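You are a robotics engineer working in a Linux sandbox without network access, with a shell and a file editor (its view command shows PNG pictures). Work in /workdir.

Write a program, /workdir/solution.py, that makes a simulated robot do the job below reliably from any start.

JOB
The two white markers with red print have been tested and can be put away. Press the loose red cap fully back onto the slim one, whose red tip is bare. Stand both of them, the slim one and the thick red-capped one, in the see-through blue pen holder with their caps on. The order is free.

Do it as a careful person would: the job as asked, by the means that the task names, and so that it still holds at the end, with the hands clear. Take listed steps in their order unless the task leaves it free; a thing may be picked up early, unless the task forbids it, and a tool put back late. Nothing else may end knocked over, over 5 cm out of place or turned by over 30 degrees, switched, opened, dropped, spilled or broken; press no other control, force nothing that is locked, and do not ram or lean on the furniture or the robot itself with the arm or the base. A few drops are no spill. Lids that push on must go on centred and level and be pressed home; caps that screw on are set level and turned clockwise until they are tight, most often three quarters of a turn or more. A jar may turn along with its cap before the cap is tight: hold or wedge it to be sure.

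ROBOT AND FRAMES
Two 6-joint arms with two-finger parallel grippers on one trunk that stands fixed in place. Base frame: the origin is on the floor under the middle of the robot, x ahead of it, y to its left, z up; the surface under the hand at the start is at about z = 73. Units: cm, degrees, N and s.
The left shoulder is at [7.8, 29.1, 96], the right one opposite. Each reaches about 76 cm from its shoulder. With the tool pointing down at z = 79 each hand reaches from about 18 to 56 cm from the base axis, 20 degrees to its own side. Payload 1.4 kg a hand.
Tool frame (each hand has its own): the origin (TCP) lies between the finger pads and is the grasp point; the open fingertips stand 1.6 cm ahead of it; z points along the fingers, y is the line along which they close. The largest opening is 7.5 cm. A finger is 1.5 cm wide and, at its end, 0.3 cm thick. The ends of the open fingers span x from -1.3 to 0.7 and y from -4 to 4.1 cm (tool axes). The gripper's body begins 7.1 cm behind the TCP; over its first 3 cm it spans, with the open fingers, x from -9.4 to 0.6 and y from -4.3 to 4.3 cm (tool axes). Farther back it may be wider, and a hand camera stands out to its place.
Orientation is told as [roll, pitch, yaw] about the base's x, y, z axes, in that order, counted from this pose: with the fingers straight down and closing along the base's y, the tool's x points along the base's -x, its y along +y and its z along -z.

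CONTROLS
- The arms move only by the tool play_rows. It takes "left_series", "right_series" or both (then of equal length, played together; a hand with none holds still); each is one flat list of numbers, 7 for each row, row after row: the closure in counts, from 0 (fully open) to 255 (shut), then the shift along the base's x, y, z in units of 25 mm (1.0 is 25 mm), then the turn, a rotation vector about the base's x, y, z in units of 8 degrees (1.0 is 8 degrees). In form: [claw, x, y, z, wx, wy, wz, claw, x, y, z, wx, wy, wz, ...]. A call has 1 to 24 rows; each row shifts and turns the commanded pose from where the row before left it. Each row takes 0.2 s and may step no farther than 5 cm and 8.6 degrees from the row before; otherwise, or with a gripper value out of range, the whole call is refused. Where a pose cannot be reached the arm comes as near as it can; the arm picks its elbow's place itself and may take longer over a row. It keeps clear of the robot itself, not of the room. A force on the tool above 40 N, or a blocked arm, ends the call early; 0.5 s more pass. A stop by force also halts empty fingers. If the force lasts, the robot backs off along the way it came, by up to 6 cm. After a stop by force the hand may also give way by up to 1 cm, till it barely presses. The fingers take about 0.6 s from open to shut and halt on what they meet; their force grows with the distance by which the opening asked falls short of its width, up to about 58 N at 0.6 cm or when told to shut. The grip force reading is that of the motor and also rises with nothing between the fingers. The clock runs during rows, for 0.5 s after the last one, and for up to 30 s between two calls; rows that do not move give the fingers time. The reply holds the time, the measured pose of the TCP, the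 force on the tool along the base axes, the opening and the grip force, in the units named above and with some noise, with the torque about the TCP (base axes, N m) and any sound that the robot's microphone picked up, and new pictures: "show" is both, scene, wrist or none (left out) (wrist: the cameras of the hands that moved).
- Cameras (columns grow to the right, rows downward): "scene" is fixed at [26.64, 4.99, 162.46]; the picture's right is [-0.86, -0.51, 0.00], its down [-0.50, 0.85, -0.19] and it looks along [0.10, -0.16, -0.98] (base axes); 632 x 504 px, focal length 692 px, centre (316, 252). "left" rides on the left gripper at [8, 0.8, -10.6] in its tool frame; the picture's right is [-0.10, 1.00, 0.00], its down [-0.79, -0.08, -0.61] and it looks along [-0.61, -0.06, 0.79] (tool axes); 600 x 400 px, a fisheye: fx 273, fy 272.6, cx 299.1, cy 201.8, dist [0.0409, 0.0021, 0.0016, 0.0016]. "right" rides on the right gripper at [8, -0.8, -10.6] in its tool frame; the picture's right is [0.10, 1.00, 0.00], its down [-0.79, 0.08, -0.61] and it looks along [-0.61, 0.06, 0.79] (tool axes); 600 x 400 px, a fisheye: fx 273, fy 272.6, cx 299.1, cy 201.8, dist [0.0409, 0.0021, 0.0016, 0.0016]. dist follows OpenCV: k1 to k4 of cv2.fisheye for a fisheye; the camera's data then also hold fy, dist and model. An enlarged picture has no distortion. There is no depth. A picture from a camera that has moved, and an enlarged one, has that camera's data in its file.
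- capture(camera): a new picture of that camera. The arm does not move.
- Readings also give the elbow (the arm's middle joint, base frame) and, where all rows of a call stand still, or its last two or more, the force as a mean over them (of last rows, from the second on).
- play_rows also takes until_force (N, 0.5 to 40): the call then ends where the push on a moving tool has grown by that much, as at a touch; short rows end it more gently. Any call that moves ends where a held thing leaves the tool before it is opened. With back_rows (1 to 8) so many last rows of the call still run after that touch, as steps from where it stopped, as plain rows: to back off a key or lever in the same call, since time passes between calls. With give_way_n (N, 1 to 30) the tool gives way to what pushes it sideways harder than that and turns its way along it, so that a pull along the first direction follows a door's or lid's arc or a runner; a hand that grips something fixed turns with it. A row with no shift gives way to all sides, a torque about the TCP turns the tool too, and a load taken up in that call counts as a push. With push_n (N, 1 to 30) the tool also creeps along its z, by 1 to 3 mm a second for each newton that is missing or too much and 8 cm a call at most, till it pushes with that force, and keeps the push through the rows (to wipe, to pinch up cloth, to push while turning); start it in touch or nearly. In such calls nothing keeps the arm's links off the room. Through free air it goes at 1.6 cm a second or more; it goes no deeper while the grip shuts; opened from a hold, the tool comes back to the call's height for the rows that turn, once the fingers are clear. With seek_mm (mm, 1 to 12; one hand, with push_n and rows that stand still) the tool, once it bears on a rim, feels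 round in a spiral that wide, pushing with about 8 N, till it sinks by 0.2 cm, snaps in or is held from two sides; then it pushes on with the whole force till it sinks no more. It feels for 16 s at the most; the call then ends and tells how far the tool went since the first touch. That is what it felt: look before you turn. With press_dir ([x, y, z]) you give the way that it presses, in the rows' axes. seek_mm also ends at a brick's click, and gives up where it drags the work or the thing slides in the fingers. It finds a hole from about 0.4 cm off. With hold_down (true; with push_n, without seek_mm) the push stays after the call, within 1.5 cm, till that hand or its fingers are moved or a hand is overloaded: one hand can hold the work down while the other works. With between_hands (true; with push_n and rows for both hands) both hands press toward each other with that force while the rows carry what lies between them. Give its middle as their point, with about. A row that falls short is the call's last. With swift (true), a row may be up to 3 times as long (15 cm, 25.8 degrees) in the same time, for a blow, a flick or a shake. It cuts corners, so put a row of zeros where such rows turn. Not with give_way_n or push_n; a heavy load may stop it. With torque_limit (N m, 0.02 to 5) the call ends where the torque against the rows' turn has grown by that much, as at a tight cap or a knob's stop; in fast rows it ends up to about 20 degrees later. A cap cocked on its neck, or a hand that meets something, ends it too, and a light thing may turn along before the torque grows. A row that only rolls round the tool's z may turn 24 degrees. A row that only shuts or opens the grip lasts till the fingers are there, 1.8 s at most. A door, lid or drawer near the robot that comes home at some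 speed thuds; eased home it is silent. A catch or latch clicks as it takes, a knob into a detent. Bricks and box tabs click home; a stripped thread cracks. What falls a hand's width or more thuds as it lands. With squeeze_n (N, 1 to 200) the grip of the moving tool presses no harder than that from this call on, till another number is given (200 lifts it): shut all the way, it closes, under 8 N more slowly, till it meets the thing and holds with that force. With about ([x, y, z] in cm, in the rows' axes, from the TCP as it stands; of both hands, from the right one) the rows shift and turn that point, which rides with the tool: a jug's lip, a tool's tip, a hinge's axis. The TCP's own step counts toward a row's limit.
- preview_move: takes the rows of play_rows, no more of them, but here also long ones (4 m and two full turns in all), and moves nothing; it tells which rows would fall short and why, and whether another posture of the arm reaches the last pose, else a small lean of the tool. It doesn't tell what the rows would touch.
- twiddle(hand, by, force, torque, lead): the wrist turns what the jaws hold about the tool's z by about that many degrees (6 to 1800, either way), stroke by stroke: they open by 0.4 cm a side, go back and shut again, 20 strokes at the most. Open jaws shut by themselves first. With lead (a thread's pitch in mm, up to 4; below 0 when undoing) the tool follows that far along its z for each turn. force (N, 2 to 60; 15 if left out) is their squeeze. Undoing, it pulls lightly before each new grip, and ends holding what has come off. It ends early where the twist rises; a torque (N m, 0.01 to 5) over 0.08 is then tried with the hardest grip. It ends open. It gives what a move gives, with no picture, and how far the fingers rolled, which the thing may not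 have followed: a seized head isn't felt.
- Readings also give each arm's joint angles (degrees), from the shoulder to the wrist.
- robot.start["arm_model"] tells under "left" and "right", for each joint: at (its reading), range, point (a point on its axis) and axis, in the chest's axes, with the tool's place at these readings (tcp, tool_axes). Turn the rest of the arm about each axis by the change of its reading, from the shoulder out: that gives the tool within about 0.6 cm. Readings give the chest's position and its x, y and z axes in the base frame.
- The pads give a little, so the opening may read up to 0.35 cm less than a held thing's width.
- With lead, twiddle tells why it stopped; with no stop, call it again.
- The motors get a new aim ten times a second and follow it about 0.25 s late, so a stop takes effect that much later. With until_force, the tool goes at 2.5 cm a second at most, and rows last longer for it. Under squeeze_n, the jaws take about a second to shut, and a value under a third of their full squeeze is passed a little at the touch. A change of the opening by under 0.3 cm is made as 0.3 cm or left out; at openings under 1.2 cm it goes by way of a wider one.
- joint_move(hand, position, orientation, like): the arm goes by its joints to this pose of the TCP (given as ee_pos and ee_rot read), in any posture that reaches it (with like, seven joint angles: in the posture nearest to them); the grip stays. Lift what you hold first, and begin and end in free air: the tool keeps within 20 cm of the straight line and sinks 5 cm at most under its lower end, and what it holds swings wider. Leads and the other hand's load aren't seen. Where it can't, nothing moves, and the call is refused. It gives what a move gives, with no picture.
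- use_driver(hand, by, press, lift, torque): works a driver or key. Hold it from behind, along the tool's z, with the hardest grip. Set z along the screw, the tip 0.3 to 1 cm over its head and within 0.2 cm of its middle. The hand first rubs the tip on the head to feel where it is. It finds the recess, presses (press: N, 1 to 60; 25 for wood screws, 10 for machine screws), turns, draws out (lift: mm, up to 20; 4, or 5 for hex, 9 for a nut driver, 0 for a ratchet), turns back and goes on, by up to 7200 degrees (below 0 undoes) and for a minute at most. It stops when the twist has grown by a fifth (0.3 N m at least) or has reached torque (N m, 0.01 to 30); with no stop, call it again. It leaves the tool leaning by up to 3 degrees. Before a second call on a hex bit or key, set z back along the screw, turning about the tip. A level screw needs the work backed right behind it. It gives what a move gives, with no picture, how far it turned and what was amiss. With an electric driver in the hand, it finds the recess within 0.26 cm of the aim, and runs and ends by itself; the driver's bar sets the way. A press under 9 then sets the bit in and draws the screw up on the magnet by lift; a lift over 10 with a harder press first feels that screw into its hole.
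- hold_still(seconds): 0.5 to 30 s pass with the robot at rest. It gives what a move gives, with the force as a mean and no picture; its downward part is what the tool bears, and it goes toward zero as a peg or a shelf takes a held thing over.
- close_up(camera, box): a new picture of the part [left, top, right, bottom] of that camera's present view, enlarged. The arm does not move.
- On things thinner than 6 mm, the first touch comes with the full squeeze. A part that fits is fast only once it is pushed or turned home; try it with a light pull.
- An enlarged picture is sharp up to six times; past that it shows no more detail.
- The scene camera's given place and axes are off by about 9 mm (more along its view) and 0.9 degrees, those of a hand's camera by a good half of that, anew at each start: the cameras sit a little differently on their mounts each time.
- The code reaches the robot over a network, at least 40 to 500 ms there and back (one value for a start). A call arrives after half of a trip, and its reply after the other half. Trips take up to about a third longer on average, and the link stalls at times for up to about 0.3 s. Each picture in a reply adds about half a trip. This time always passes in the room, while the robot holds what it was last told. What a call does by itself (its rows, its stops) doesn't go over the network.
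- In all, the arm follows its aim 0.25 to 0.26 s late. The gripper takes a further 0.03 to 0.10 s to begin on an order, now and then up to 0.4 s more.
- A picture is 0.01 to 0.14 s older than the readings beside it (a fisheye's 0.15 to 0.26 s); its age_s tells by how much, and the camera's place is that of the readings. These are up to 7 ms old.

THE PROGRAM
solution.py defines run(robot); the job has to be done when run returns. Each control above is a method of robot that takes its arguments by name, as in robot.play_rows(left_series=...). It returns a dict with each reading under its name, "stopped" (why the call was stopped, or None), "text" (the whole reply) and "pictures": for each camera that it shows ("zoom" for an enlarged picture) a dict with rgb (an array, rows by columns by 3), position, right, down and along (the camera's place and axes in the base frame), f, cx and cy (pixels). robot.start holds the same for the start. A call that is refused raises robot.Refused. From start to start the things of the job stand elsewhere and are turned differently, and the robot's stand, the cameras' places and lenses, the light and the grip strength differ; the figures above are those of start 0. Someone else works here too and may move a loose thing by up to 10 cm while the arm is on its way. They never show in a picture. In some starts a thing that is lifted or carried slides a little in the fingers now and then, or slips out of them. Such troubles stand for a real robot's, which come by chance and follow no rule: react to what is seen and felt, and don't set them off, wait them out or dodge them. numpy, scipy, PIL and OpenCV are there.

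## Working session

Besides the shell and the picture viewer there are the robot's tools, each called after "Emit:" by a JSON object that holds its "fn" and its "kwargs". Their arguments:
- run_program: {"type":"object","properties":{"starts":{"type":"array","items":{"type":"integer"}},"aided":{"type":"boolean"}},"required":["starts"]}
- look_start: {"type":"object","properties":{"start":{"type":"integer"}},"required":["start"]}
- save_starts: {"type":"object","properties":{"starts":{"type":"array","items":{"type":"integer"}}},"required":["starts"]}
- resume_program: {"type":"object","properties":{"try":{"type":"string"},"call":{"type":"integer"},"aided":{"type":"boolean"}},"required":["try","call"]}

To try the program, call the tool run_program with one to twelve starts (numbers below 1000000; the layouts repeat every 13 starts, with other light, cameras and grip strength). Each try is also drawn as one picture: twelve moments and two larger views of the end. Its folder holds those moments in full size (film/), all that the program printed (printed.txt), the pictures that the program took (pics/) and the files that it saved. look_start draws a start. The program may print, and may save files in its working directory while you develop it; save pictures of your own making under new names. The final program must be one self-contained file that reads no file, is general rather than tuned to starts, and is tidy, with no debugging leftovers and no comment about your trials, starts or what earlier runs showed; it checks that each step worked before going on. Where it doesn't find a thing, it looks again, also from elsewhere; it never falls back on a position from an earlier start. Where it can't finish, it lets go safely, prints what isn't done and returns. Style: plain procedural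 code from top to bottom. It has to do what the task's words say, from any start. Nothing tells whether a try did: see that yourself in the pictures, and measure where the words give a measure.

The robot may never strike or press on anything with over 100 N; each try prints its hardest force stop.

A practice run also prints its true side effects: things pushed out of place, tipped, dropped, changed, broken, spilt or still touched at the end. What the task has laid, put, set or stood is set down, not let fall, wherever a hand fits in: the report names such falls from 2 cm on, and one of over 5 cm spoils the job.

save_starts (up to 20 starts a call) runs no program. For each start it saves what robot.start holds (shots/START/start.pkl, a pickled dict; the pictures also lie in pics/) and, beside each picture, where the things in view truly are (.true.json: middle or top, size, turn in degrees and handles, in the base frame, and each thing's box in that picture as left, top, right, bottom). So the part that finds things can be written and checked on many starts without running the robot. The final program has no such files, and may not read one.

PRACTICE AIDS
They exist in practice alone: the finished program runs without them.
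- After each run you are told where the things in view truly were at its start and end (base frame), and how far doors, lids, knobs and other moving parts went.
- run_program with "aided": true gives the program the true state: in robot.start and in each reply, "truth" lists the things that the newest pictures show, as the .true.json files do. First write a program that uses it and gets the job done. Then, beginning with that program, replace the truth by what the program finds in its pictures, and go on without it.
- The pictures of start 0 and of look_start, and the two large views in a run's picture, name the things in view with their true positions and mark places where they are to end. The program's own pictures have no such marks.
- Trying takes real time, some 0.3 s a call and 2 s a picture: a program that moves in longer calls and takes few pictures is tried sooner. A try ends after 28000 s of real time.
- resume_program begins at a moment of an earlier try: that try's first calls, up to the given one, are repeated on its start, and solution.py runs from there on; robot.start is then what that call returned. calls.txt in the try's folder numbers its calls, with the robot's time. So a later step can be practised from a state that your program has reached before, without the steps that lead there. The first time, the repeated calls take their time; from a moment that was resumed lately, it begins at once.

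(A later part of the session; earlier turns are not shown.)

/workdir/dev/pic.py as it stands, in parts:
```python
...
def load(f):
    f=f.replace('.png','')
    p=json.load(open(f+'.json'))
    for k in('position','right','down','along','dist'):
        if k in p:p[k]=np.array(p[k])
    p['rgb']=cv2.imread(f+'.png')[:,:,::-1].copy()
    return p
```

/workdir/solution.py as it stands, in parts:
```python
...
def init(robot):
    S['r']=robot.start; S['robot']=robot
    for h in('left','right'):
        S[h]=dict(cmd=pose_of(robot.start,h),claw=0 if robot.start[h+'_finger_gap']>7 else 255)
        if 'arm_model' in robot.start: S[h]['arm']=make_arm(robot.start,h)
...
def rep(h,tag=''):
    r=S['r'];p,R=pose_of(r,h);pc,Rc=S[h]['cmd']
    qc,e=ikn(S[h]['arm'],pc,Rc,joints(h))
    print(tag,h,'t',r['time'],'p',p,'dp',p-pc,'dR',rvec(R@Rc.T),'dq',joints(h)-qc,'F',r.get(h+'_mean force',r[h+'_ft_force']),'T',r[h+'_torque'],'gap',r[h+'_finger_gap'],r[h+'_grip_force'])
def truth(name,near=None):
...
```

View /workdir/dev/a.png

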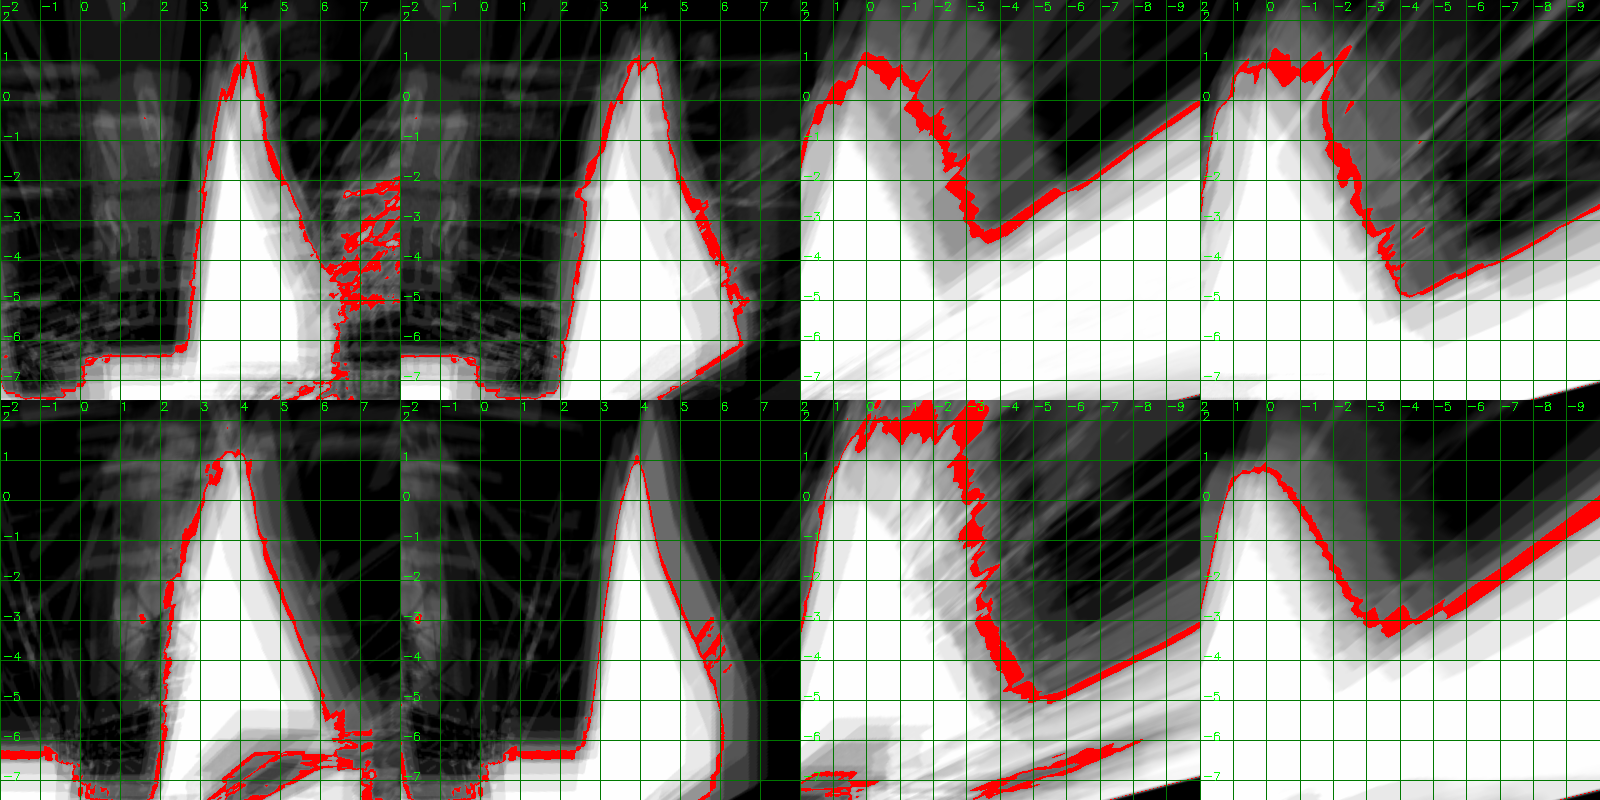

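```bash
cd /workdir; mkdir -p src; cat > src/a_base.py <<'E'
"""Cap the slim red marker, then stand it and the thick red marker in the blue pen holder."""
import cv2
import numpy as np
from scipy.spatial.transform import Rotation

UP = np.array([0.0, 0.0, 1.0])
DOWN = np.diag([-1.0, 1.0, -1.0])
HANDS = ("left", "right")
JOINTS = [0, 1, 3, 4, 5, 6]
STIFFNESS = np.array([80.0, 80.0, 80.0, 10.0, 10.0, 10.0])  # N m / rad
DESK = 73.0
HOLDER_RADIUS, HOLDER_HEIGHT, HOLDER_FLOOR = 4.45, 10.9, 0.4
SHOULDER, CAP_LENGTH, NIB = 9.3, 4.3, 12.7  # slim marker, cm from its butt

# Round things as pieces (from, to, radius at from, radius at to, colour), butt or mouth first.
RED, PALE, EITHER = 0, 1, 2
SLIM_BODY = [(0.0, 0.45, 0.57, 0.57, PALE), (0.45, 8.7, 0.65, 0.65, EITHER), (8.7, SHOULDER, 0.65, 0.65, PALE)]
SHAPES = {
    "bare": SLIM_BODY + [(SHOULDER, 10.4, 0.48, 0.48, PALE), (10.4, 11.3, 0.48, 0.31, PALE),
                         (11.3, 11.83, 0.31, 0.3, PALE), (11.83, NIB, 0.14, 0.1, RED)],
    "slim": SLIM_BODY + [(SHOULDER, SHOULDER + CAP_LENGTH, 0.66, 0.61, RED)],
    "thick": [(0.0, 0.6, 0.76, 0.76, PALE), (0.6, 3.0, 0.83, 0.83, EITHER), (3.0, 9.4, 0.83, 0.83, PALE),
              (9.4, 13.85, 0.87, 0.81, RED)],
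    "cap": [(0.0, CAP_LENGTH, 0.66, 0.61, RED)],
}
LENGTH = {name: pieces[-1][1] for name, pieces in SHAPES.items()}
RADIUS = {"bare": 0.65, "slim": 0.65, "thick": 0.85, "cap": 0.66}

state = {}


# ---------------------------------------------------------------- geometry

def unit(v):
    v = np.asarray(v, float)
    return v / (np.linalg.norm(v, axis=-1, keepdims=True) + 1e-12)


def turn(axis, degrees):
    return Rotation.from_rotvec(unit(axis) * np.radians(degrees)).as_matrix()


def turn_vector(R):
    return np.degrees(Rotation.from_matrix(R).as_rotvec())


def heading(degrees):
    a = np.radians(degrees)
    return np.stack([np.cos(a), np.sin(a), np.zeros_like(a)], -1)


def azimuth(v):
    return float(np.degrees(np.arctan2(v[1], v[0])))


def angle(a, b):
    return float(np.degrees(np.arccos(np.clip(unit(a) @ unit(b), -1, 1))))


def across(v, axis):
    """The part of v that is square to the unit vector axis."""
    return v - axis * np.sum(v * axis, -1, keepdims=True)


def aligning(a, b):
    """The least rotation that takes direction a to direction b."""
    return turn(np.cross(a, b) + 1e-12, angle(a, b))


def ramp(v, low, high):
    return np.clip((v - low) / (high - low), 0, 1)


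def segment_distance(points, a, b):
    t = np.clip((points - a) @ (b - a) / ((b - a) @ (b - a) + 1e-9), 0, 1)
    return np.linalg.norm(points - a - t[..., None] * (b - a), axis=-1)


def make_thing(name, foot, axis, score=1.0):
    return {"name": name, "foot": np.array(foot, float), "axis": unit(axis), "score": score}


def along(thing, s):
    return thing["foot"] + thing["axis"] * s


def middle(thing):
    return along(thing, LENGTH[thing["name"]] / 2)


def to_base(thing, pose):
    return dict(thing, foot=pose[0] + pose[1] @ thing["foot"], axis=pose[1] @ thing["axis"])


def to_tool(thing, pose):
    return dict(thing, foot=pose[1].T @ (thing["foot"] - pose[0]), axis=pose[1].T @ thing["axis"])

E
cat > src/b_vision.py <<'E'

# ---------------------------------------------------------------- pictures

def camera_axes(view):
    return np.array([view["right"], view["down"], view["along"]], float)


def project(view, points):
    c = (np.asarray(points, float) - view["position"]) @ camera_axes(view).T
    x, y, z = c[..., 0], c[..., 1], c[..., 2]
    if view.get("model") == "fisheye":
        r = np.hypot(x, y) + 1e-9
        t = np.arctan2(r, z)
        k, t2 = view["dist"], t * t
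        scale = t * (1 + t2 * (k[0] + t2 * (k[1] + t2 * (k[2] + t2 * k[3])))) / r
    else:
        scale = 1 / np.maximum(z, 1e-3)
    return np.stack([view["cx"] + view["f"] * scale * x, view["cy"] + view.get("fy", view["f"]) * scale * y], -1)


def on_plane(view, pixel, height):
    """Where the ray through a pixel meets the level plane at that height; None if it does not."""
    x, y = (pixel[0] - view["cx"]) / view["f"], (pixel[1] - view["cy"]) / view.get("fy", view["f"])
    ray = np.array([x, y, 1.0])
    if view.get("model") == "fisheye":
        r = np.hypot(x, y) + 1e-9
        t = r
        for _ in range(5):
            t = r / np.polyval([*view["dist"][::-1], 1], t * t)
        ray = np.array([x / r * np.sin(t), y / r * np.sin(t), np.cos(t)])
    ray = unit(ray @ camera_axes(view))
    if ray[2] > -0.2:
        return None
    return view["position"] + ray * (height - view["position"][2]) / ray[2]


def in_picture(view, points, border=0):
    pixels = project(view, points)
    size = np.array(view["rgb"].shape[1::-1])
    return np.all((pixels >= border) & (pixels <= size - 1 - border), -1)


def make_view(picture):
    """A picture with its maps: 'rod' (red, pale, either, brightness) and 'holder' (blue, blue brightness)."""
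    view = dict(picture, position=np.array(picture["position"], float), blurred={})
    image = cv2.GaussianBlur(picture["rgb"].astype(np.float32), (0, 0), 0.6)
    r, g, b = image[..., 0], image[..., 1], image[..., 2]
    wood = (b < 0.6 * g) & (r > 0.95 * g) & (r < 1.75 * g) & (r > 25)
    level = float(np.median(r[wood])) if wood.mean() > 0.03 else 90.0
    red = ramp((r - g - 0.6 * np.maximum(g - b, 0) - 1.8 * np.maximum(b - g, 0)) / (r + 12), 0.12, 0.34)
    pale = ramp(np.minimum(b, r * 1.25) / (np.maximum(r, b / 1.25) + 5), 0.45, 0.75) * ramp(g / level, 0.35, 0.7)
    pale *= (1 - red) * ramp(r / (g + 5), 1.65, 1.35)
    blue = ramp((b - r) / (b + 25), 0.06, 0.18) * ramp((g - r) / (b + 25), 0.02, 0.1)
    view["wood"], view["level"] = wood, level
    view["rod"] = np.dstack([red, pale, np.minimum(red + pale, 1), np.log(r + 8)]).astype(np.float32)
    view["holder"] = np.dstack([blue, np.log(b + 15), ramp(b / (r + 5), 0.8, 1.05)]).astype(np.float32)
    return view


def pixel_size(view, point):
    """Centimetres to a pixel at that point."""
    offset = point - view["position"]
    if view.get("model") == "fisheye":
        return np.linalg.norm(offset) / view["f"]
    return abs(offset @ view["along"]) / view["f"]


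def sample(view, kind, points, blur):
    """The map's values at points in space, blurred by so many pixels."""
    step = int(np.clip(np.round(2 * np.log2(max(blur, 0.1))), -2, 9))
    if (kind, step) not in view["blurred"]:
        view["blurred"][kind, step] = cv2.GaussianBlur(view[kind], (0, 0), 2 ** (step / 2))
    pixels = project(view, points).astype(np.float32)
    return cv2.remap(view["blurred"][kind, step], pixels[..., 0], pixels[..., 1], cv2.INTER_LINEAR,
                     borderMode=cv2.BORDER_REPLICATE)


def optimise(score, spread, bands, prior=0.004, first=1500):
    """Maximise score(offsets, band) by narrowing a cloud of guesses, band by band."""
    rng = np.random.default_rng(0)
    spread = np.asarray(spread, float)
    n = len(spread)
    mean, root = np.zeros(n), np.eye(n)
    for i, band in enumerate(bands):
        for j in range(7 if i < len(bands) - 1 else 11):
            z = mean + rng.standard_normal((first if i + j == 0 else 220, n)) @ root.T
            z[0] = mean
            best = z[np.argsort(prior * np.sum(z * z, 1) - score(z * spread, band))[:24]]
            offsets = best - (mean if i + j else best[:6].mean(0))
            covariance = offsets.T @ offsets / len(best)
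            if i + j:
                covariance = 0.75 * covariance + 0.25 * root @ root.T
            mean, root = best[:12 if i + j else 6].mean(0), np.linalg.cholesky(covariance + 1e-8 * np.eye(n))
        root = root * 1.5
    return mean * spread, float(score(mean[None] * spread, bands[-1])[0])


# ---------------------------------------------------------------- finding markers and the cap

def outline(name, spacing=0.4):
    """Probes on a shape's outline: s, radius, sideways part, part along the axis, colour, is a seam, weight."""
    pieces = SHAPES[name]
    probes = []
    for s0, s1, r0, r1, colour in pieces:
        n = max(1, int(round((s1 - s0) / spacing)))
        for t in (np.arange(n) + 0.5) / n:
            probes += [(s0 + t * (s1 - s0), r0 + t * (r1 - r0), side, 0, colour, 0, (s1 - s0) / n) for side in (-1, 1)]
    rims = [(0.0, pieces[0][2], -1, pieces[0][4], 0), (pieces[-1][1], pieces[-1][3], 1, pieces[-1][4], 0)]
    if len(pieces) > 1:
        rims.append((pieces[-1][0], pieces[-1][2], -1, RED, 1))
    if name == "bare":
        rims.append((pieces[-2][1], pieces[-2][3], 1, PALE, 1))
    weight = 0.35 if name == "cap" else 0.7
    for s, radius, way, colour, seam in rims:
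        for a in np.radians([-40, -15, 15, 40]):
            probes.append((s, radius, np.sin(a), way * np.cos(a), colour, seam, weight))
    return np.array(probes)


def outline_scores(view, probes, feet, axes, band):
    """For each guess and each probe: is the thing's colour inside the outline, and not outside?"""
    s, radius, side, end, colour, seam = (probes[:, i][None, :, None] for i in range(6))
    axes = axes[:, None]
    centres = feet[:, None] + axes * s
    rays = unit(centres - view["position"])
    sideways = unit(np.cross(axes, rays))
    facing = np.cross(axes, sideways)
    away = np.where((seam > 0) | (end * np.sum(axes * rays, -1, keepdims=True) > 0), 1, -1)
    points = centres + radius * (side * sideways + np.abs(end) * away * facing)
    normals = side * sideways + end * np.cross(rays, sideways)
    pixel = pixel_size(view, centres[len(centres) // 2].mean(0))
    band = max(band, 1.2 * pixel)
    inner = sample(view, "rod", points - normals * np.minimum(band, np.maximum(radius, 0.3 * np.abs(end))), 0.5 * band / pixel)
    outer = sample(view, "rod", points + normals * band, 0.5 * band / pixel)
    index, colour = np.arange(len(probes)), colour.ravel().astype(int)
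    contrast = ramp(np.abs(inner[..., 3] - outer[..., 3]), 0.15, 0.5) * (colour != RED)
    return inner[:, index, colour] - outer[:, index, colour] * (1 - 0.6 * contrast)


def fit_thing(view, guess, shift, swing, bands, span=None, first=1500):
    """Fit a shape to a picture. shift: spread along x, y, z (cm); swing: spread of its axis, level and upward (deg)."""
    name, axis = guess["name"], guess["axis"]
    probes = outline(name, 0.2 if name == "cap" or span else 0.4)
    span = span or (0, LENGTH[name])
    keep = (probes[:, 0] >= span[0]) & (probes[:, 0] <= span[1])
    shown = keep & in_picture(view, guess["foot"] + probes[:, :1] * axis, 3)
    if probes[shown, 6].sum() < 0.4 * probes[keep, 6].sum():
        return dict(guess, score=0.0)
    probes = probes[shown]
    weights = probes[:, 6] / probes[:, 6].sum()
    pivot = weights @ probes[:, 0]
    level = unit(np.cross(UP if abs(axis[2]) < 0.9 else [1, 0, 0], axis))
    swings = np.array([level, np.cross(axis, level)])

    def placed(x):
        axes = unit(axis + np.radians(x[:, 3:]) @ swings)
        return along(guess, pivot) + x[:, :3] - pivot * axes, axes

    x, score = optimise(lambda x, band: outline_scores(view, probes, *placed(x), band) @ weights,
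                        [*shift, *swing], bands, first=first)
    feet, axes = placed(x[None])
    return make_thing(name, feet[0], axes[0], score)


def red_spots(view, height):
    """Places at that height where the picture shows something red, the largest first."""
    count, _, stats, centres = cv2.connectedComponentsWithStats((view["rod"][..., RED] > 0.55).astype(np.uint8))
    spots = []
    for i in 1 + np.argsort(-stats[1:, 4]):
        point = on_plane(view, centres[i], height)
        if point is not None and 5 < point[0] < 80 and abs(point[1]) < 55:
            if stats[i, 4] >= 2 and 0.06 < stats[i, 4] * pixel_size(view, point) ** 2 < 16:
                spots.append(point)
    return spots[:14]


def rough_guesses(view, name, standing=False):
    """Likely places of a thing on the desk, one for each red spot, the best first."""
    probes = outline(name, 0.7)
    weights = probes[:, 6] / probes[:, 6].sum()
    guesses = []
    for spot in red_spots(view, DESK + (CAP_LENGTH / 2 if standing else RADIUS[name])):
        if standing:
            dx, dy = (g.ravel() for g in np.meshgrid(np.linspace(-1, 1, 9), np.linspace(-1, 1, 9)))
            feet = spot + np.c_[dx, dy, np.full(dx.size, -CAP_LENGTH / 2)]
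            axes = np.tile(UP, (dx.size, 1))
        else:
            a, s, d = (g.ravel() for g in np.meshgrid(np.arange(0, 360, 5.0), np.arange(0.8, LENGTH[name], 0.6), [-0.2, 0.2]))
            axes = heading(a)
            feet = spot - axes * s[:, None] + heading(a + 90) * d[:, None]
        scores = outline_scores(view, probes, feet, axes, 0.4) @ weights
        best = int(np.argmax(scores))
        guesses.append(make_thing(name, feet[best], axes[best], float(scores[best])))
    distinct = []
    for guess in sorted(guesses, key=lambda g: -g["score"]):
        if all(np.linalg.norm(middle(guess) - middle(other)) > 1.5 for other in distinct):
            distinct.append(guess)
    return distinct

E
cat > dev/t1.py <<'E'
import sys,os,time,pickle,json
exec(open('src/a_base.py').read()+open('src/b_vision.py').read())
np.set_printoptions(precision=2,suppress=True,linewidth=160)
for s in [0,2,3,4,5,8,10,11,12]:
    st=pickle.load(open(f'shots/{s}/start.pkl','rb'))
    T={t['name']:t for t in json.load(open(f'shots/{s}/pics/000_scene.true.json'))['things'] if 'centre' in t and t['centre'][0]<56}
    v=make_view(st['pictures']['scene'])
    for name,tn,stand in[('bare','red ink slim permanent marker',0),('thick','red ink permanent marker',0),('cap','slim permanent marker cap',1),('slim','red ink slim permanent marker',0),('cap','slim permanent marker cap',0)]:
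        t0=time.time();G=rough_guesses(v,name,stand)[:3];o=''
        for g in G:
            f=fit_thing(v,g,[.4,.4,0],[0,0] if stand else [4,0],[.3,.15],first=300)
            o+=f" | {middle(f)[:2]-T[tn]['centre'][:2]} az {azimuth(f['axis']):.0f} {g['score']:.2f} {f['score']:.2f}"
        print(s,name,stand,f'{time.time()-t0:.1f}s',o)
E
python3 dev/t1.py
```

```text
0 bare 0 0.5s  | [0.24 0.08] az -91 0.80 0.75 | [ 0.18 15.03] az 90 0.58 0.41 | [20.29 -9.56] az -155 0.21 0.19
0 thick 0 0.6s  | [ 0.26 -0.45] az -91 0.75 0.64 | [ 0.2  -9.87] az 90 0.58 0.43 | [  0.17 -17.53] az -92 0.37 0.30
0 cap 1 0.1s  | [ 0.34 -0.05] az 0 0.92 0.69 | [ 9.73 -5.34] az 0 0.42 0.23 | [9.62 1.87] az 0 0.37 0.39
0 slim 0 0.6s  | [ 0.27 16.54] az -90 0.65 0.48 | [0.27 1.59] az 90 0.62 0.49 | [ 0.26 -0.43] az -90 0.58 0.51
0 cap 0 0.1s  | [10.37  3.22] az -91 0.72 0.50 | [ 9.79 -8.54] az -88 0.62 0.37 | [ 9.92 14.04] az -89 0.37 0.28
2 bare 0 0.3s  | [-1.04 -0.17] az -91 0.71 0.69 | [-1.34 14.69] az 93 0.49 0.42 | [14.32 -6.19] az 1 0.36 0.29
2 thick 0 0.4s  | [-1.11 -0.74] az -92 0.65 0.61 | [ -1.14 -10.12] az 92 0.51 0.45 | [ 17.44 -23.28] az 1 0.27 0.19
2 cap 1 0.1s  | [-0.91 -0.3 ] az 0 0.83 0.64 | [ 32.37 -18.55] az 0 0.27 0.19 | [8.36 1.5 ] az 0 0.26 0.33
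2 slim 0 0.4s  | [-1.16 16.22] az -90 0.63 0.54 | [-1.29  6.89] az 94 0.61 0.49 | [-1.02  1.36] az 90 0.57 0.51
2 cap 0 0.1s  | [8.96 2.95] az -91 0.68 0.51 | [ 8.5  -8.74] az -88 0.57 0.37 | [ 8.5 -5.6] az 88 0.55 0.35
3 bare 0 0.3s  | [ 1.08 -0.45] az -92 0.56 0.54 | [ 1.04 14.95] az 92 0.41 0.37 | [ 1.16 19.35] az -93 0.39 0.36
3 thick 0 0.3s  | [ 1.28 -0.7 ] az -92 0.61 0.54 | [  1.13 -10.13] az 91 0.58 0.46 | [-8.06 -4.01] az -95 0.21 0.14
3 cap 1 0.1s  | [ 1.11 -0.29] az 0 0.82 0.72 | [11.09 13.31] az 0 0.29 0.23 | [10.38  1.42] az 0 0.26 0.39
3 slim 0 0.3s  | [0.93 6.89] az 93 0.59 0.46 | [ 1.32 16.42] az -90 0.52 0.45 | [-6.03  9.76] az -150 0.20 0.17
3 cap 0 0.1s  | [11.36  2.93] az -94 0.67 0.48 | [10.74 -7.61] az -90 0.65 0.43 | [10.94 14.06] az -86 0.33 0.25
4 bare 0 0.4s  | [1.04 1.75] az -92 0.50 0.50 | [ 0.46 21.28] az -85 0.40 0.33 | [ 0.51 17.47] az 91 0.39 0.31
4 thick 0 0.5s  | [0.63 1.46] az -89 0.58 0.48 | [ 0.79 -8.04] az 92 0.41 0.32 | [ 17.21 -13.68] az -72 0.26 0.20
4 cap 1 0.1s  | [0.75 1.74] az 0 0.66 0.50 | [9.94 3.55] az 0 0.38 0.39 | [10.23 15.29] az 0 0.27 0.18
4 slim 0 0.5s  | [ 0.55 18.41] az -90 0.62 0.54 | [0.98 3.42] az 90 0.51 0.47 | [17.09  3.55] az -69 0.25 0.24
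4 cap 0 0.1s  | [10.65  5.16] az 89 0.81 0.75 | [10.42 -6.62] az -89 0.54 0.36 | [10.39 -3.54] az 90 0.49 0.33
5 bare 0 0.3s  | [ 0.02 -0.45] az -90 0.76 0.71 | [-0.5  14.93] az 94 0.55 0.36 | [-0.17 19.27] az -86 0.52 0.39
5 thick 0 0.4s  | [-0.12 -0.78] az -90 0.90 0.81 | [  0.03 -10.27] az 92 0.56 0.47 | [  0.1  -17.97] az -91 0.41 0.31
5 cap 1 0.1s  | [-0.31 -0.43] az 0 0.91 0.70 | [ 9.59 12.28] az 0 0.52 0.24 | [10.14  4.33] az 0 0.48 0.31
5 slim 0 0.4s  | [-0.35 16.23] az -93 0.82 0.46 | [-0.22  6.63] az 94 0.59 0.45 | [ 0.03 -0.79] az -90 0.56 0.51
5 cap 0 0.1s  | [9.94 2.89] az -91 0.76 0.49 | [ 9.34 -9.15] az -88 0.49 0.35 | [10.08 -5.64] az 91 0.47 0.32
8 bare 0 0.5s  | [ 1.09 -0.07] az -92 0.71 0.66 | [ 1.1  10.92] az -93 0.52 0.46 | [ 1.11 15.1 ] az 92 0.52 0.43
8 thick 0 0.5s  | [ 1.45 -0.51] az -94 0.69 0.60 | [ 1.24 -9.96] az 91 0.58 0.50 | [ -3.55 -12.6 ] az 140 0.22 0.16
8 cap 1 0.1s  | [1.22 0.05] az 0 0.89 0.70 | [10.51  1.91] az 0 0.42 0.41 | [10.49 -3.51] az 0 0.33 0.23
8 slim 0 0.6s  | [1.01 7.03] az 93 0.66 0.52 | [ 1.34 16.39] az -92 0.63 0.50 | [1.12 1.59] az 89 0.59 0.52
8 cap 0 0.1s  | [11.32  3.03] az -95 0.70 0.50 | [10.52 -7.35] az -91 0.45 0.34 | [10.59 -5.52] az 87 0.45 0.32
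10 bare 0 0.4s  | [1.16 0.68] az -97 0.59 0.58 | [-3.2  16.05] az 93 0.40 0.31 | [-3.22 20.66] az -94 0.31 0.28
10 thick 0 0.4s  | [ 0.93 -0.03] az -90 0.59 0.45 | [  5.35 -14.62] az 83 0.37 0.27 | [-1.97 -7.13] az -174 0.25 0.12
10 cap 1 0.1s  | [1.39 0.34] az 0 0.91 0.69 | [ 25.36 -19.3 ] az 0 0.46 0.29 | [10.06 12.58] az 0 0.43 0.31
10 slim 0 0.4s  | [-3.18 17.67] az -90 0.58 0.47 | [1.41 2.96] az 84 0.56 0.48 | [-6.31 10.41] az -174 0.25 0.15
10 cap 0 0.1s  | [10.94  3.71] az 90 0.83 0.69 | [14.49 -8.53] az -96 0.51 0.36 | [14.86 -5.27] az 83 0.50 0.33
11 bare 0 0.4s  | [1.2  0.93] az -91 0.65 0.67 | [ 1.1  15.88] az 92 0.50 0.49 | [18.45 -9.89] az 30 0.18 0.19
11 thick 0 0.4s  | [1.24 0.39] az -91 0.62 0.59 | [ 1.24 -9.04] az 92 0.51 0.51 | [-3.57 -3.86] az -141 0.19 0.17
11 cap 1 0.1s  | [1.26 0.71] az 0 0.83 0.78 | [10.69 -8.65] az 0 0.42 0.38 | [10.57 -2.65] az 0 0.39 0.36
11 slim 0 0.4s  | [ 1.2  17.27] az -92 0.57 0.54 | [1.13 2.54] az 91 0.55 0.53 | [21.79 -8.56] az -158 0.21 0.20
11 cap 0 0.1s  | [11.08  4.01] az -91 0.66 0.56 | [10.88 -7.52] az 89 0.62 0.57 | [10.95 -4.72] az 87 0.56 0.49
12 bare 0 0.5s  | [0.   1.91] az -91 0.71 0.67 | [ 3.4  27.85] az -129 0.41 0.32 | [0.06 7.64] az -86 0.39 0.33
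12 thick 0 0.6s  | [ 0.04 -8.2 ] az 92 0.61 0.52 | [-0.1   1.19] az -91 0.55 0.48 | [-7.15 -5.37] az -149 0.23 0.15
12 cap 1 0.1s  | [0.14 1.63] az 0 0.84 0.78 | [ 9.6  -8.07] az 0 0.40 0.33 | [ 9.32 14.11] az 0 0.40 0.29
12 slim 0 0.6s  | [-0.11  8.88] az 92 0.64 0.53 | [0.01 3.44] az 90 0.61 0.54 | [-0.05 18.15] az -91 0.55 0.46
12 cap 0 0.1s  | [9.94 4.92] az -90 0.75 0.54 | [ 9.48 -6.71] az -87 0.56 0.37 | [ 9.45 -3.62] az 87 0.50 0.30
```

```bash
cd /workdir; cat > src/c_motion.py <<'E'

# ---------------------------------------------------------------- the arms

class_free_marker = None
PAD = np.array([-0.3, 0.0, 1.0])  # tool frame: where the fingertips hold a round thing
CAMERA = np.array([8.0, 0.0, -10.6])


def link_angles(arm, pose):
    """The six angles of the arm's links for a pose of the tool; NaN out of reach."""
    p, R = pose
    wrist = p + R @ arm["wrist"] - arm["base"]
    bearing = np.arctan2(wrist[1], wrist[0])
    out = np.array([np.cos(bearing), np.sin(bearing), 0.0])
    z = R[:, 2]
    pitch = np.arctan2(z @ out, z[2]) % (2 * np.pi)
    upper, fore, last = arm["links"]
    r, h = wrist @ out - arm["shoulder"] - last * np.sin(pitch), wrist[2] - last * np.cos(pitch)
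    d = np.hypot(r, h)
    if not abs(upper - fore) < d < upper + fore:
        return np.full(6, np.nan)
    shoulder = np.arctan2(r, h) - np.arccos((upper ** 2 + d ** 2 - fore ** 2) / (2 * upper * d))
    elbow = np.pi - np.arccos((upper ** 2 + fore ** 2 - d ** 2) / (2 * upper * fore))
    unrolled = out * np.cos(pitch) - UP * np.sin(pitch)
    swing = np.arcsin(np.clip(z[1] * out[0] - z[0] * out[1], -1, 1))
    roll = np.arctan2(-unrolled @ R[:, 1], unrolled @ R[:, 0])
    return np.degrees([bearing, shoulder, elbow, pitch - shoulder - elbow, swing, roll])


def make_arm(start, hand):
    model = start["arm_model"][hand]
    chest, origin = np.array(start["chest axes"]).T, np.array(start["chest position"])
    points = np.array(model["point"])[JOINTS] @ chest.T + origin
    axes = unit(np.array(model["axis"])[JOINTS] @ chest.T)
    pose = chest @ model["tcp"] + origin, Rotation.from_matrix(chest @ np.array(model["tool_axes"]).T).as_matrix()
    wrist, z = points[5] + axes[5] * ((points[4] - points[5]) @ axes[5]), pose[1][:, 2]
    arm = {"at": np.array(model["at"])[JOINTS], "range": np.array(model["range"])[JOINTS], "points": points,
           "axes": axes, "pose": pose, "wrist": pose[1].T @ (wrist - pose[0]),
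           "base": np.r_[points[0, :2], points[1, 2]], "shoulder": np.linalg.norm((points[1] - points[0])[:2]),
           "links": np.linalg.norm(np.diff([points[1], points[2], points[3], wrist], axis=0), axis=1),
           "sign": np.sign([axes[0, 2], 1, 1, 1, axes[4] @ np.cross(z, axes[1]), axes[5] @ z])}
    arm["zero"] = arm["at"] - arm["sign"] * link_angles(arm, pose)
    return arm


def joints_for(hand, pose):
    arm = state["arm"][hand]
    return arm["zero"] + arm["sign"] * link_angles(arm, pose)


def chain(hand, joints):
    """The tool's pose at these joint angles, and each joint's place and axis."""
    arm = state["arm"][hand]
    turns = Rotation.from_rotvec(arm["axes"] * np.radians(joints - arm["at"])[:, None]).as_matrix()
    R, t, points, axes = np.eye(3), np.zeros(3), [], []
    for point, axis, Q in zip(arm["points"], arm["axes"], turns):
        points.append(R @ point + t)
        axes.append(R @ axis)
        R, t = R @ Q, t + R @ (point - Q @ point)
    return (R @ arm["pose"][0] + t, R @ arm["pose"][1]), np.array(points), np.array(axes)


def joint_margin(hand, pose):
    """Degrees to the nearest joint limit or to a stretched elbow."""
    joints, limits = joints_for(hand, pose), state["arm"][hand]["range"]
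    margins = np.minimum(joints - limits[:, 0], limits[:, 1] - joints) - [0, 0, 24, 0, 0, 0]
    return -99.0 if np.isnan(margins).any() else float(margins.min())


def hand_pose(hand):
    reply = state["reply"]
    R = Rotation.from_euler("xyz", reply[hand + "_ee_rot"], degrees=True).as_matrix() @ DOWN
    return np.array(reply[hand + "_ee_pos"], float), R


def finger_gap(hand):
    return float(state["reply"][hand + "_finger_gap"])


def raised(pose, height):
    return pose[0] + UP * height, pose[1]


def other_hand(hand):
    return HANDS[1 - HANDS.index(hand)]


# ---------------------------------------------------------------- keeping clear

def hand_spheres(gap, held=None):
    """The hand as spheres (x, y, z, radius) in the tool frame; the first two are the fingertips."""
    finger = [(-0.3, 1.0, 0.3), (0.0, -0.5, 0.5), (-1.2, -0.5, 0.5), (-0.1, -2.3, 0.75), (-2.6, -2.3, 0.6),
              (-0.4, -4.2, 1.05), (-2.6, -4.2, 1.0), (-4.8, -4.2, 0.9)] + [(x, -6.1, 1.3) for x in (-0.6, -3.1, -5.6, -8.1)]
    spheres = [(x, side * (gap / 2 + r), z, r) for x, z, r in finger for side in (-1, 1)]
    spheres += [(x, y, -8.4, 1.5) for x in (-0.8, -3.2, -5.6, -8.0) for y in (-2.9, 0, 2.9)]
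    spheres += [(-4.4, 0, -12, 3.5), (-4.4, 0, -16.6, 5), (-4.4, 0, -23, 6), (2, 0, -12.5, 1.3), (5, 0, -12, 1.3), (8.6, 0, -11.4, 2.4)]
    if held:
        spheres += [(*along(held, s), RADIUS[held["name"]]) for s in np.linspace(0.5, LENGTH[held["name"]] - 0.5, 7)]
    return np.array(spheres)


def placed_spheres(spheres, pose):
    return pose[0] + spheres[:, :3] @ pose[1].T, spheres[:, 3]


def clearance(points, radii, ignore=None):
    """The least distance from these spheres to the holder and to the job's things on the desk."""
    least = 99.0
    holder = state["holder"]
    if holder:
        out = np.linalg.norm(points[:, :2] - holder["top"][:2], axis=1) - HOLDER_RADIUS
        over = points[:, 2] - DESK - HOLDER_HEIGHT - (3.6 if state["stored"] else 0)
        least = np.min(np.where((out > 0) & (over > 0), np.hypot(out, over), np.maximum(out, over)) - radii)
    for name, thing in state["things"].items():
        if name != ignore:
            distances = segment_distance(points, thing["foot"], along(thing, LENGTH[name]))
            least = min(least, np.min(distances - radii) - RADIUS[name])
    return float(least)


def clearance_of_hands(points, radii, hand):
    """The least distance from these spheres to the other hand."""
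    other = other_hand(hand)
    centres, sizes = placed_spheres(hand_spheres(finger_gap(other), state["held"][other]), hand_pose(other))
    return float(np.min(np.linalg.norm(points[:, None] - centres, axis=2) - radii[:, None] - sizes))


# ---------------------------------------------------------------- moving

def play(hand, poses, rest=0, **options):
    """Take the aim through these poses, a row for each. False if the arm was stopped."""
    rows, (p0, R0) = [], state["aim"][hand]
    for p, R in poses:
        rows.append([state["claw"][hand], *((p - p0) / 2.5), *(turn_vector(R @ R0.T) / 8)])
        p0, R0 = p, R
    rows += [[state["claw"][hand], 0, 0, 0, 0, 0, 0]] * rest
    state["aim"][hand] = p0, R0
    for i in range(0, len(rows), 24):
        series = [float(v) for row in rows[i:i + 24] for v in row]
        reply = state["reply"] = state["robot"].play_rows(**{hand + "_series": series}, **options)
        debug_reply(hand, reply)
        if reply["stopped"]:
            state["aim"][hand] = hand_pose(hand)
            return False
    return True


def move(hand, pose, step=2.0, rest=0):
    """Take the aim along a straight line."""
    p0, R0 = state["aim"][hand]
    shift, swing = pose[0] - p0, turn_vector(pose[1] @ R0.T)
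    n = int(max(np.linalg.norm(shift) / step, np.linalg.norm(swing) / 6)) + 1
    return play(hand, [(p0 + shift * i / n, Rotation.from_rotvec(np.radians(swing) * i / n).as_matrix() @ R0)
                       for i in range(1, n + 1)], rest)


def steer(hand, pose, step=1.0):
    """Move the aim by as much as the measured pose is off the wanted one."""
    (p, R), (aim_p, aim_R) = hand_pose(hand), state["aim"][hand]
    return move(hand, (aim_p + pose[0] - p, pose[1] @ R.T @ aim_R), step)


def settle(hand, pose, tolerance=0.12, tries=4):
    """Bring the measured pose to the wanted one, against the joints' friction."""
    for _ in range(tries):
        p, R = hand_pose(hand)
        if np.linalg.norm(pose[0] - p) < tolerance and np.linalg.norm(turn_vector(pose[1] @ R.T)) < 8 * tolerance:
            break
        if not steer(hand, pose) or np.linalg.norm(state["aim"][hand][0] - hand_pose(hand)[0]) > 2.0:
            return False
    return True


def grip(hand, gap, squeeze=200):
    """Open the fingers to gap, or shut them with 0."""
    state["claw"][hand] = 255 * (1 - gap / 7.5)
    play(hand, [], 1, squeeze_n=squeeze)
    play(hand, [], 2)


def joint_path(hand, poses):
    """Row-sized steps from pose to pose, even in the joints; None if one is out of reach."""
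    path = []
    for a, b in zip(poses, poses[1:]):
        qa, qb = joints_for(hand, a), joints_for(hand, b)
        if np.isnan(qa + qb).any():
            return None
        n = int(max(np.abs(qb - qa).max() / 7, np.linalg.norm(b[0] - a[0]) / 3)) + 1
        while True:
            leg = [chain(hand, qa + (qb - qa) * i / n)[0] for i in range(1, n)] + [b]
            if all(np.linalg.norm(d[0] - c[0]) < 3.2 and np.trace(d[1] @ c[1].T) > 1 + 2 * np.cos(np.radians(8))
                   for c, d in zip([a] + leg, leg)):
                break
            n += 1 + n // 6
        path += leg
    return path


def lifted(hand, pose, spheres, floor):
    """The pose raised till all of the hand is above floor, drawn toward the shoulder if reach needs it."""
    points, radii = placed_spheres(spheres, pose)
    p, R = raised(pose, max(0.0, floor - np.min(points[:, 2] - radii)))
    inward = unit(across(state["arm"][hand]["base"] - p, UP))
    options = [(p + inward * d, R) for d in (0, 2, 4, 7, 10, 14, -3, -6)]
    return next((o for o in options if joint_margin(hand, o) > 0), pose)


def parking_pose(hand):
    side = 1 if hand == "left" else -1
    return np.array([30.0, side * 40.0, 99.0]), turn(UP, side * 20) @ turn([0, 1, 0], -25) @ DOWN


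def travel(hand, goal):
    """Go to a pose over the things on the desk, by the shortest of a few ways that keeps clear."""
    start = state["aim"][hand]
    spheres = hand_spheres(max(finger_gap(hand), 7.5 * (1 - state["claw"][hand] / 255)), state["held"][hand])

    def room(pose):
        points, radii = placed_spheres(spheres, pose)
        return np.array([clearance(points, radii), clearance_of_hands(points, radii, hand),
                         np.min(points[:, 2] - radii) - DESK - 6])

    wanted = np.minimum(3.0, np.minimum(room(start), room(goal)) - 0.3)
    best, best_room = None, -np.inf
    for floor, detour in [(8, 0), (13, 0), (18, 0), (24, 0), (18, 1)]:
        stops = [start, lifted(hand, start, spheres, DESK + floor)] + [parking_pose(hand)] * detour
        path = joint_path(hand, stops + [lifted(hand, goal, spheres, DESK + floor), goal])
        if path:
            spare = min(np.min(room(pose) - wanted) for pose in path)
            if spare > best_room:
                best, best_room = path, spare
            if spare >= 0:
                break
    debug("travel", hand, goal[0], "rows", best and len(best), "spare", best_room)
    return best is not None and best_room > -1.5 and play(hand, best)


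def park(hand):
    pose = parking_pose(hand)
    if np.linalg.norm(state["aim"][hand][0] - pose[0]) > 1 and not travel(hand, pose):
        move(hand, raised(hand_pose(hand), 5))
        travel(hand, pose)


def lower(hand, pose, beyond, step=0.4):
    """Go straight down to the pose and at most `beyond` farther, till something bears the hand.

    Returns how far above the pose the hand came to rest, or None if it met nothing."""
    stalled = 0.0
    while True:
        before = hand_pose(hand)[0]
        if before[2] < pose[0][2] - beyond:
            return None
        aim_p, aim_R = state["aim"][hand]
        correction = np.clip(0.6 * (pose[0] - before), -0.25, 0.25) * [1, 1, 0] * (stalled == 0)
        moved = move(hand, (aim_p + correction - UP * step, aim_R), 0.5)
        sunk = before[2] - hand_pose(hand)[0][2]
        stalled = stalled + step - sunk if sunk < 0.5 * step else 0.0
        lag = hand_pose(hand)[0][2] - state["aim"][hand][0][2]
        if not moved or (stalled > 0.25 and lag > 0.75) or lag > 1.4:
            return float(hand_pose(hand)[0][2] - pose[0][2])

E
sed -i '/^class_free_marker/d' src/c_motion.py
cat > src/dbg.py <<'E'
np.set_printoptions(precision=2, suppress=True, linewidth=200)
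VERBOSE = [0]
def debug(*a):
    print(f"[{state['reply']['time']:.0f}]", *[np.round(x, 2) if isinstance(x, (float, np.floating)) else x for x in a])
def debug_reply(hand, r):
    if r["stopped"]:
        debug("STOP", r["stopped"])
    extra = [l for l in r["text"].split("\n") if not l.startswith(("time", "left_", "right_", "chest", "left joints", "right joints"))]
    if extra:
        debug("TEXT", extra)
    if VERBOSE[0]:
        p, R = hand_pose(hand); pc, Rc = state["aim"][hand]
        debug("   ", hand, p, "lag", p - pc, turn_vector(R @ Rc.T), "F", np.array(r[hand + "_ft_force"]), "gap", r[hand + "_finger_gap"])
def show(t):
    return t and f"{t['name']} mid {middle(t)} axis {t['axis']} score {t['score']:.2f}"
def debug_fit(view, things, tag):
    im = np.ascontiguousarray(view["rgb"][:, :, ::-1]).copy()
    im = np.clip(im.astype(float) * min(2.0, 130 / view["level"]), 0, 255).astype(np.uint8)
    for t in things:
        if "top" in t:
            pts = holder_marks(t)
        else:
            pr = outline(t["name"], 0.3)
            c = t["foot"] + pr[:, :1] * t["axis"]; d = unit(c - view["position"]); n = unit(np.cross(t["axis"], d)); f = np.cross(t["axis"], n)
            away = np.where((pr[:, 5] > 0) | (pr[:, 3] * (d @ t["axis"]) > 0), 1, -1)
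            pts = c + pr[:, 1:2] * (pr[:, 2:3] * n + (np.abs(pr[:, 3]) * away)[:, None] * f)
        for u, v in project(view, pts):
            if abs(u) < 5000 and abs(v) < 5000:
                cv2.circle(im, (int(u * 16), int(v * 16)), 18, (0, 255, 0), -1, cv2.LINE_AA, 4)
    state["nfit"] = state.get("nfit", 0) + 1
    cv2.putText(im, tag + " " + " ".join(f"{t['score']:.2f}" for t in things), (5, im.shape[0] - 8), 0, 0.7, (0, 255, 255), 2)
    cv2.imwrite(f"fit_{state['nfit']:03d}_{tag}.jpg", im)
def debug_truth(*names):
    for t in state.get("truth", []):
        if t["name"] in names and "centre" in t and t["centre"][0] < 60.5:
            debug("TRUTH", t["name"], t["centre"], "yaw", t["yaw"], "tilt", t["tilt"])
E
cat > src/d_look.py <<'E'

# ---------------------------------------------------------------- looking

def mounted(picture, camera):
    view = make_view(picture)
    if camera in HANDS:
        view["position"] = view["position"] + hand_pose(camera)[1] @ state["mount"][camera]
    return view


def look(camera):
    reply = state["robot"].capture(camera=camera)
    state["truth"] = reply.get("truth", [])
    view = state["view"][camera] = mounted(reply["pictures"][camera], camera)
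    return view


def look_closely(camera, points, margin):
    """An enlarged view of these points, with margin (cm) all round; the plain view if they fill it."""
    lens = state["view"][camera]
    if camera in HANDS:
        (p, R), (offset, axes) = hand_pose(camera), state["lens"][camera]
        right, down, ahead = axes @ R.T
        lens = dict(lens, position=p + R @ (offset + state["mount"][camera]), right=right, down=down, along=ahead)
    points = np.array(points)
    pixels, size = project(lens, points), np.array(lens["rgb"].shape[1::-1])
    pad = margin / pixel_size(lens, points.mean(0))
    low, high = np.maximum(pixels.min(0) - pad, 0), np.minimum(pixels.max(0) + pad, size)
    if np.min(high - low) < 12 or np.max(high - low) > 330:
        return look(camera)
    reply = state["robot"].close_up(camera=camera, box=[int(v) for v in (*low, *high)])
    state["truth"] = reply.get("truth", [])
    return mounted(reply["pictures"]["zoom"], camera)


def ends(thing):
    return [thing["foot"], along(thing, LENGTH[thing["name"]])]


def begin(robot):
    start = robot.start
    state.clear()
    state.update(robot=robot, reply=start, things={}, holder=None, stored=[], arm={}, aim={}, claw={}, lens={},
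                 held=dict.fromkeys(HANDS), mount={hand: np.zeros(3) for hand in HANDS}, view=dict(start["pictures"]))
    for hand in HANDS:
        picture = start["pictures"][hand]
        p, R = state["aim"][hand] = hand_pose(hand)
        state["arm"][hand] = make_arm(start, hand)
        state["claw"][hand] = 0
        state["lens"][hand] = R.T @ (picture["position"] - p), camera_axes(picture) @ R

E
cat > dev/e3.py <<'E'
def holding_pose(thing, s, toward, lean, roll=0.0):
    """The tool with its pads at s on a thing, its camera on the side `toward`, leaning that way from upright."""
    c, n = np.cos(np.radians(lean)), np.sin(np.radians(lean))
    x, z = toward * c - UP * n, -UP * c - toward * n
    R = turn(toward, roll) @ np.c_[x, np.cross(z, x), z]
    return along(thing, s) - R @ PAD, R
def pose_for(held, foot, axis, az):
    R = aligning(held["axis"], axis)
    f = R @ across(-CAMERA * [1, 0, 0] if abs(held["axis"][2]) > .8 else UP, held["axis"])
    R = turn(axis, az - azimuth(f)) @ R
    return foot - R @ held["foot"], R
def two_view(guess, views, spans=None):
    fits = [fit_thing(v, guess, [.8, .8, .8], [4, 4], [.45, .25, .12, .05]) for v in views]
    return fits
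def run(robot):
    begin(robot)
    T = {t["name"]: t for t in robot.start["truth"] if "centre" in t and t["centre"][0] < 60.5}
    state["holder"] = {"top": np.array(T["pen holder"]["centre"]) + [0, 0, 5.5]}
    bare = make_thing("bare", np.array(T["red ink slim permanent marker"]["centre"]) + [0, 6.35, 0.05], [0, -1, 0])
    cap = make_thing("cap", np.array(T["slim permanent marker cap"]["centre"]) - [0, 0, 2.1], UP)
    for h in HANDS: park(h)
    look("scene"); look_closely("scene", [state["holder"]["top"]], 7.5)
    for h in HANDS: look(h)
    h = "right"
    g = holding_pose(bare, 7.6, bare["axis"], 25)
    grip(h, 3.4); travel(h, raised(g, 6)); look(h); move(h, raised(g, 2)); settle(h, raised(g, 1.5))
    v = look(h); f = fit_thing(v, bare, [1, 1, .7], [4, 3], [.6, .3, .15, .08]); debug_fit(v, [f], "bare"); debug(show(f))
    VERBOSE[0] = 1
    g = holding_pose(f, 7.6, unit(across(f["axis"], UP)), 25)
    debug(lower(h, g, 1.2)); grip(h, 0); state["held"][h] = to_tool(f, hand_pose(h))
    state["held"][h]["foot"][1] = 0; state["held"][h]["axis"][1] = 0
    VERBOSE[0] = 0
    move(h, raised(hand_pose(h), 8))
    v = look(h); f = fit_thing(v, to_base(state["held"][h], hand_pose(h)), [.3, .3, .3], [3, 3], [.3, .15, .06]); debug_fit(v, [f], "held")
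    debug("held", state["held"][h], to_tool(f, hand_pose(h)))
    state["held"][h] = to_tool(f, hand_pose(h))
    park(h)
    h = "left"
    g = holding_pose(cap, 2.7, heading(170.), 20)
    grip(h, 4); travel(h, raised(g, 7)); look(h); move(h, raised(g, 3.5)); settle(h, raised(g, 3))
    v = look_closely(h, ends(cap), 3); f = fit_thing(v, cap, [1, 1, .5], [3, 3], [.5, .25, .12, .05]); debug_fit(v, [f], "cap"); debug(show(f))
    g = holding_pose(dict(f, axis=UP, foot=middle(f) - UP * 2.15), 2.7, heading(170.), 20)
    VERBOSE[0] = 1
    steer(h, raised(g, 1.5)); settle(h, g); grip(h, 0, 30); state["held"][h] = to_tool(f, hand_pose(h))
    VERBOSE[0] = 0
    move(h, raised(hand_pose(h), 8))
    c = to_base(state["held"][h], hand_pose(h))
    v = look_closely(h, ends(c), 2); f = fit_thing(v, c, [.3, .3, .3], [3, 3], [.3, .15, .06]); debug_fit(v, [f], "heldcap")
    debug("held", state["held"][h], to_tool(f, hand_pose(h)))
    state["held"][h] = to_tool(f, hand_pose(h))
    park(h)
    spot = np.array([31, -3, DESK])
    pr = pose_for(state["held"]["right"], spot, UP, 125)
    pl = pose_for(state["held"]["left"], spot + UP * (NIB + 1.5), UP, 25)
    debug(joints_for("right", pr), joints_for("left", pl))
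    travel("right", raised(pr, 3))
    VERBOSE[0] = 1
    debug(lower("right", pr, 1.2))
    travel("left", raised(pl, 4)); move("left", pl); settle("left", pl)
    look("scene")
    m = to_base(state["held"]["right"], hand_pose("right")); c = to_base(state["held"]["left"], hand_pose("left"))
    debug(show(m), show(c)); debug_truth("red ink slim permanent marker", "slim permanent marker cap")
    for h in HANDS:
        look(h)
        v = look_closely(h, [along(m, 6), along(c, 4.3)], 2)
        a, b = two_view(m, [v])[0], two_view(c, [v])[0]
        debug_fit(v, [a, b], "align" + h); debug(show(a), show(b))
    import pickle
    pickle.dump({k: state[k] for k in ("aim", "held", "claw", "arm", "lens", "holder")}, open("state.pkl", "wb"))
E
cat src/a_base.py src/dbg.py src/b_vision.py src/c_motion.py src/d_look.py dev/e3.py > solution.py; python3 -c "import solution"
```

```text
(no output)
```

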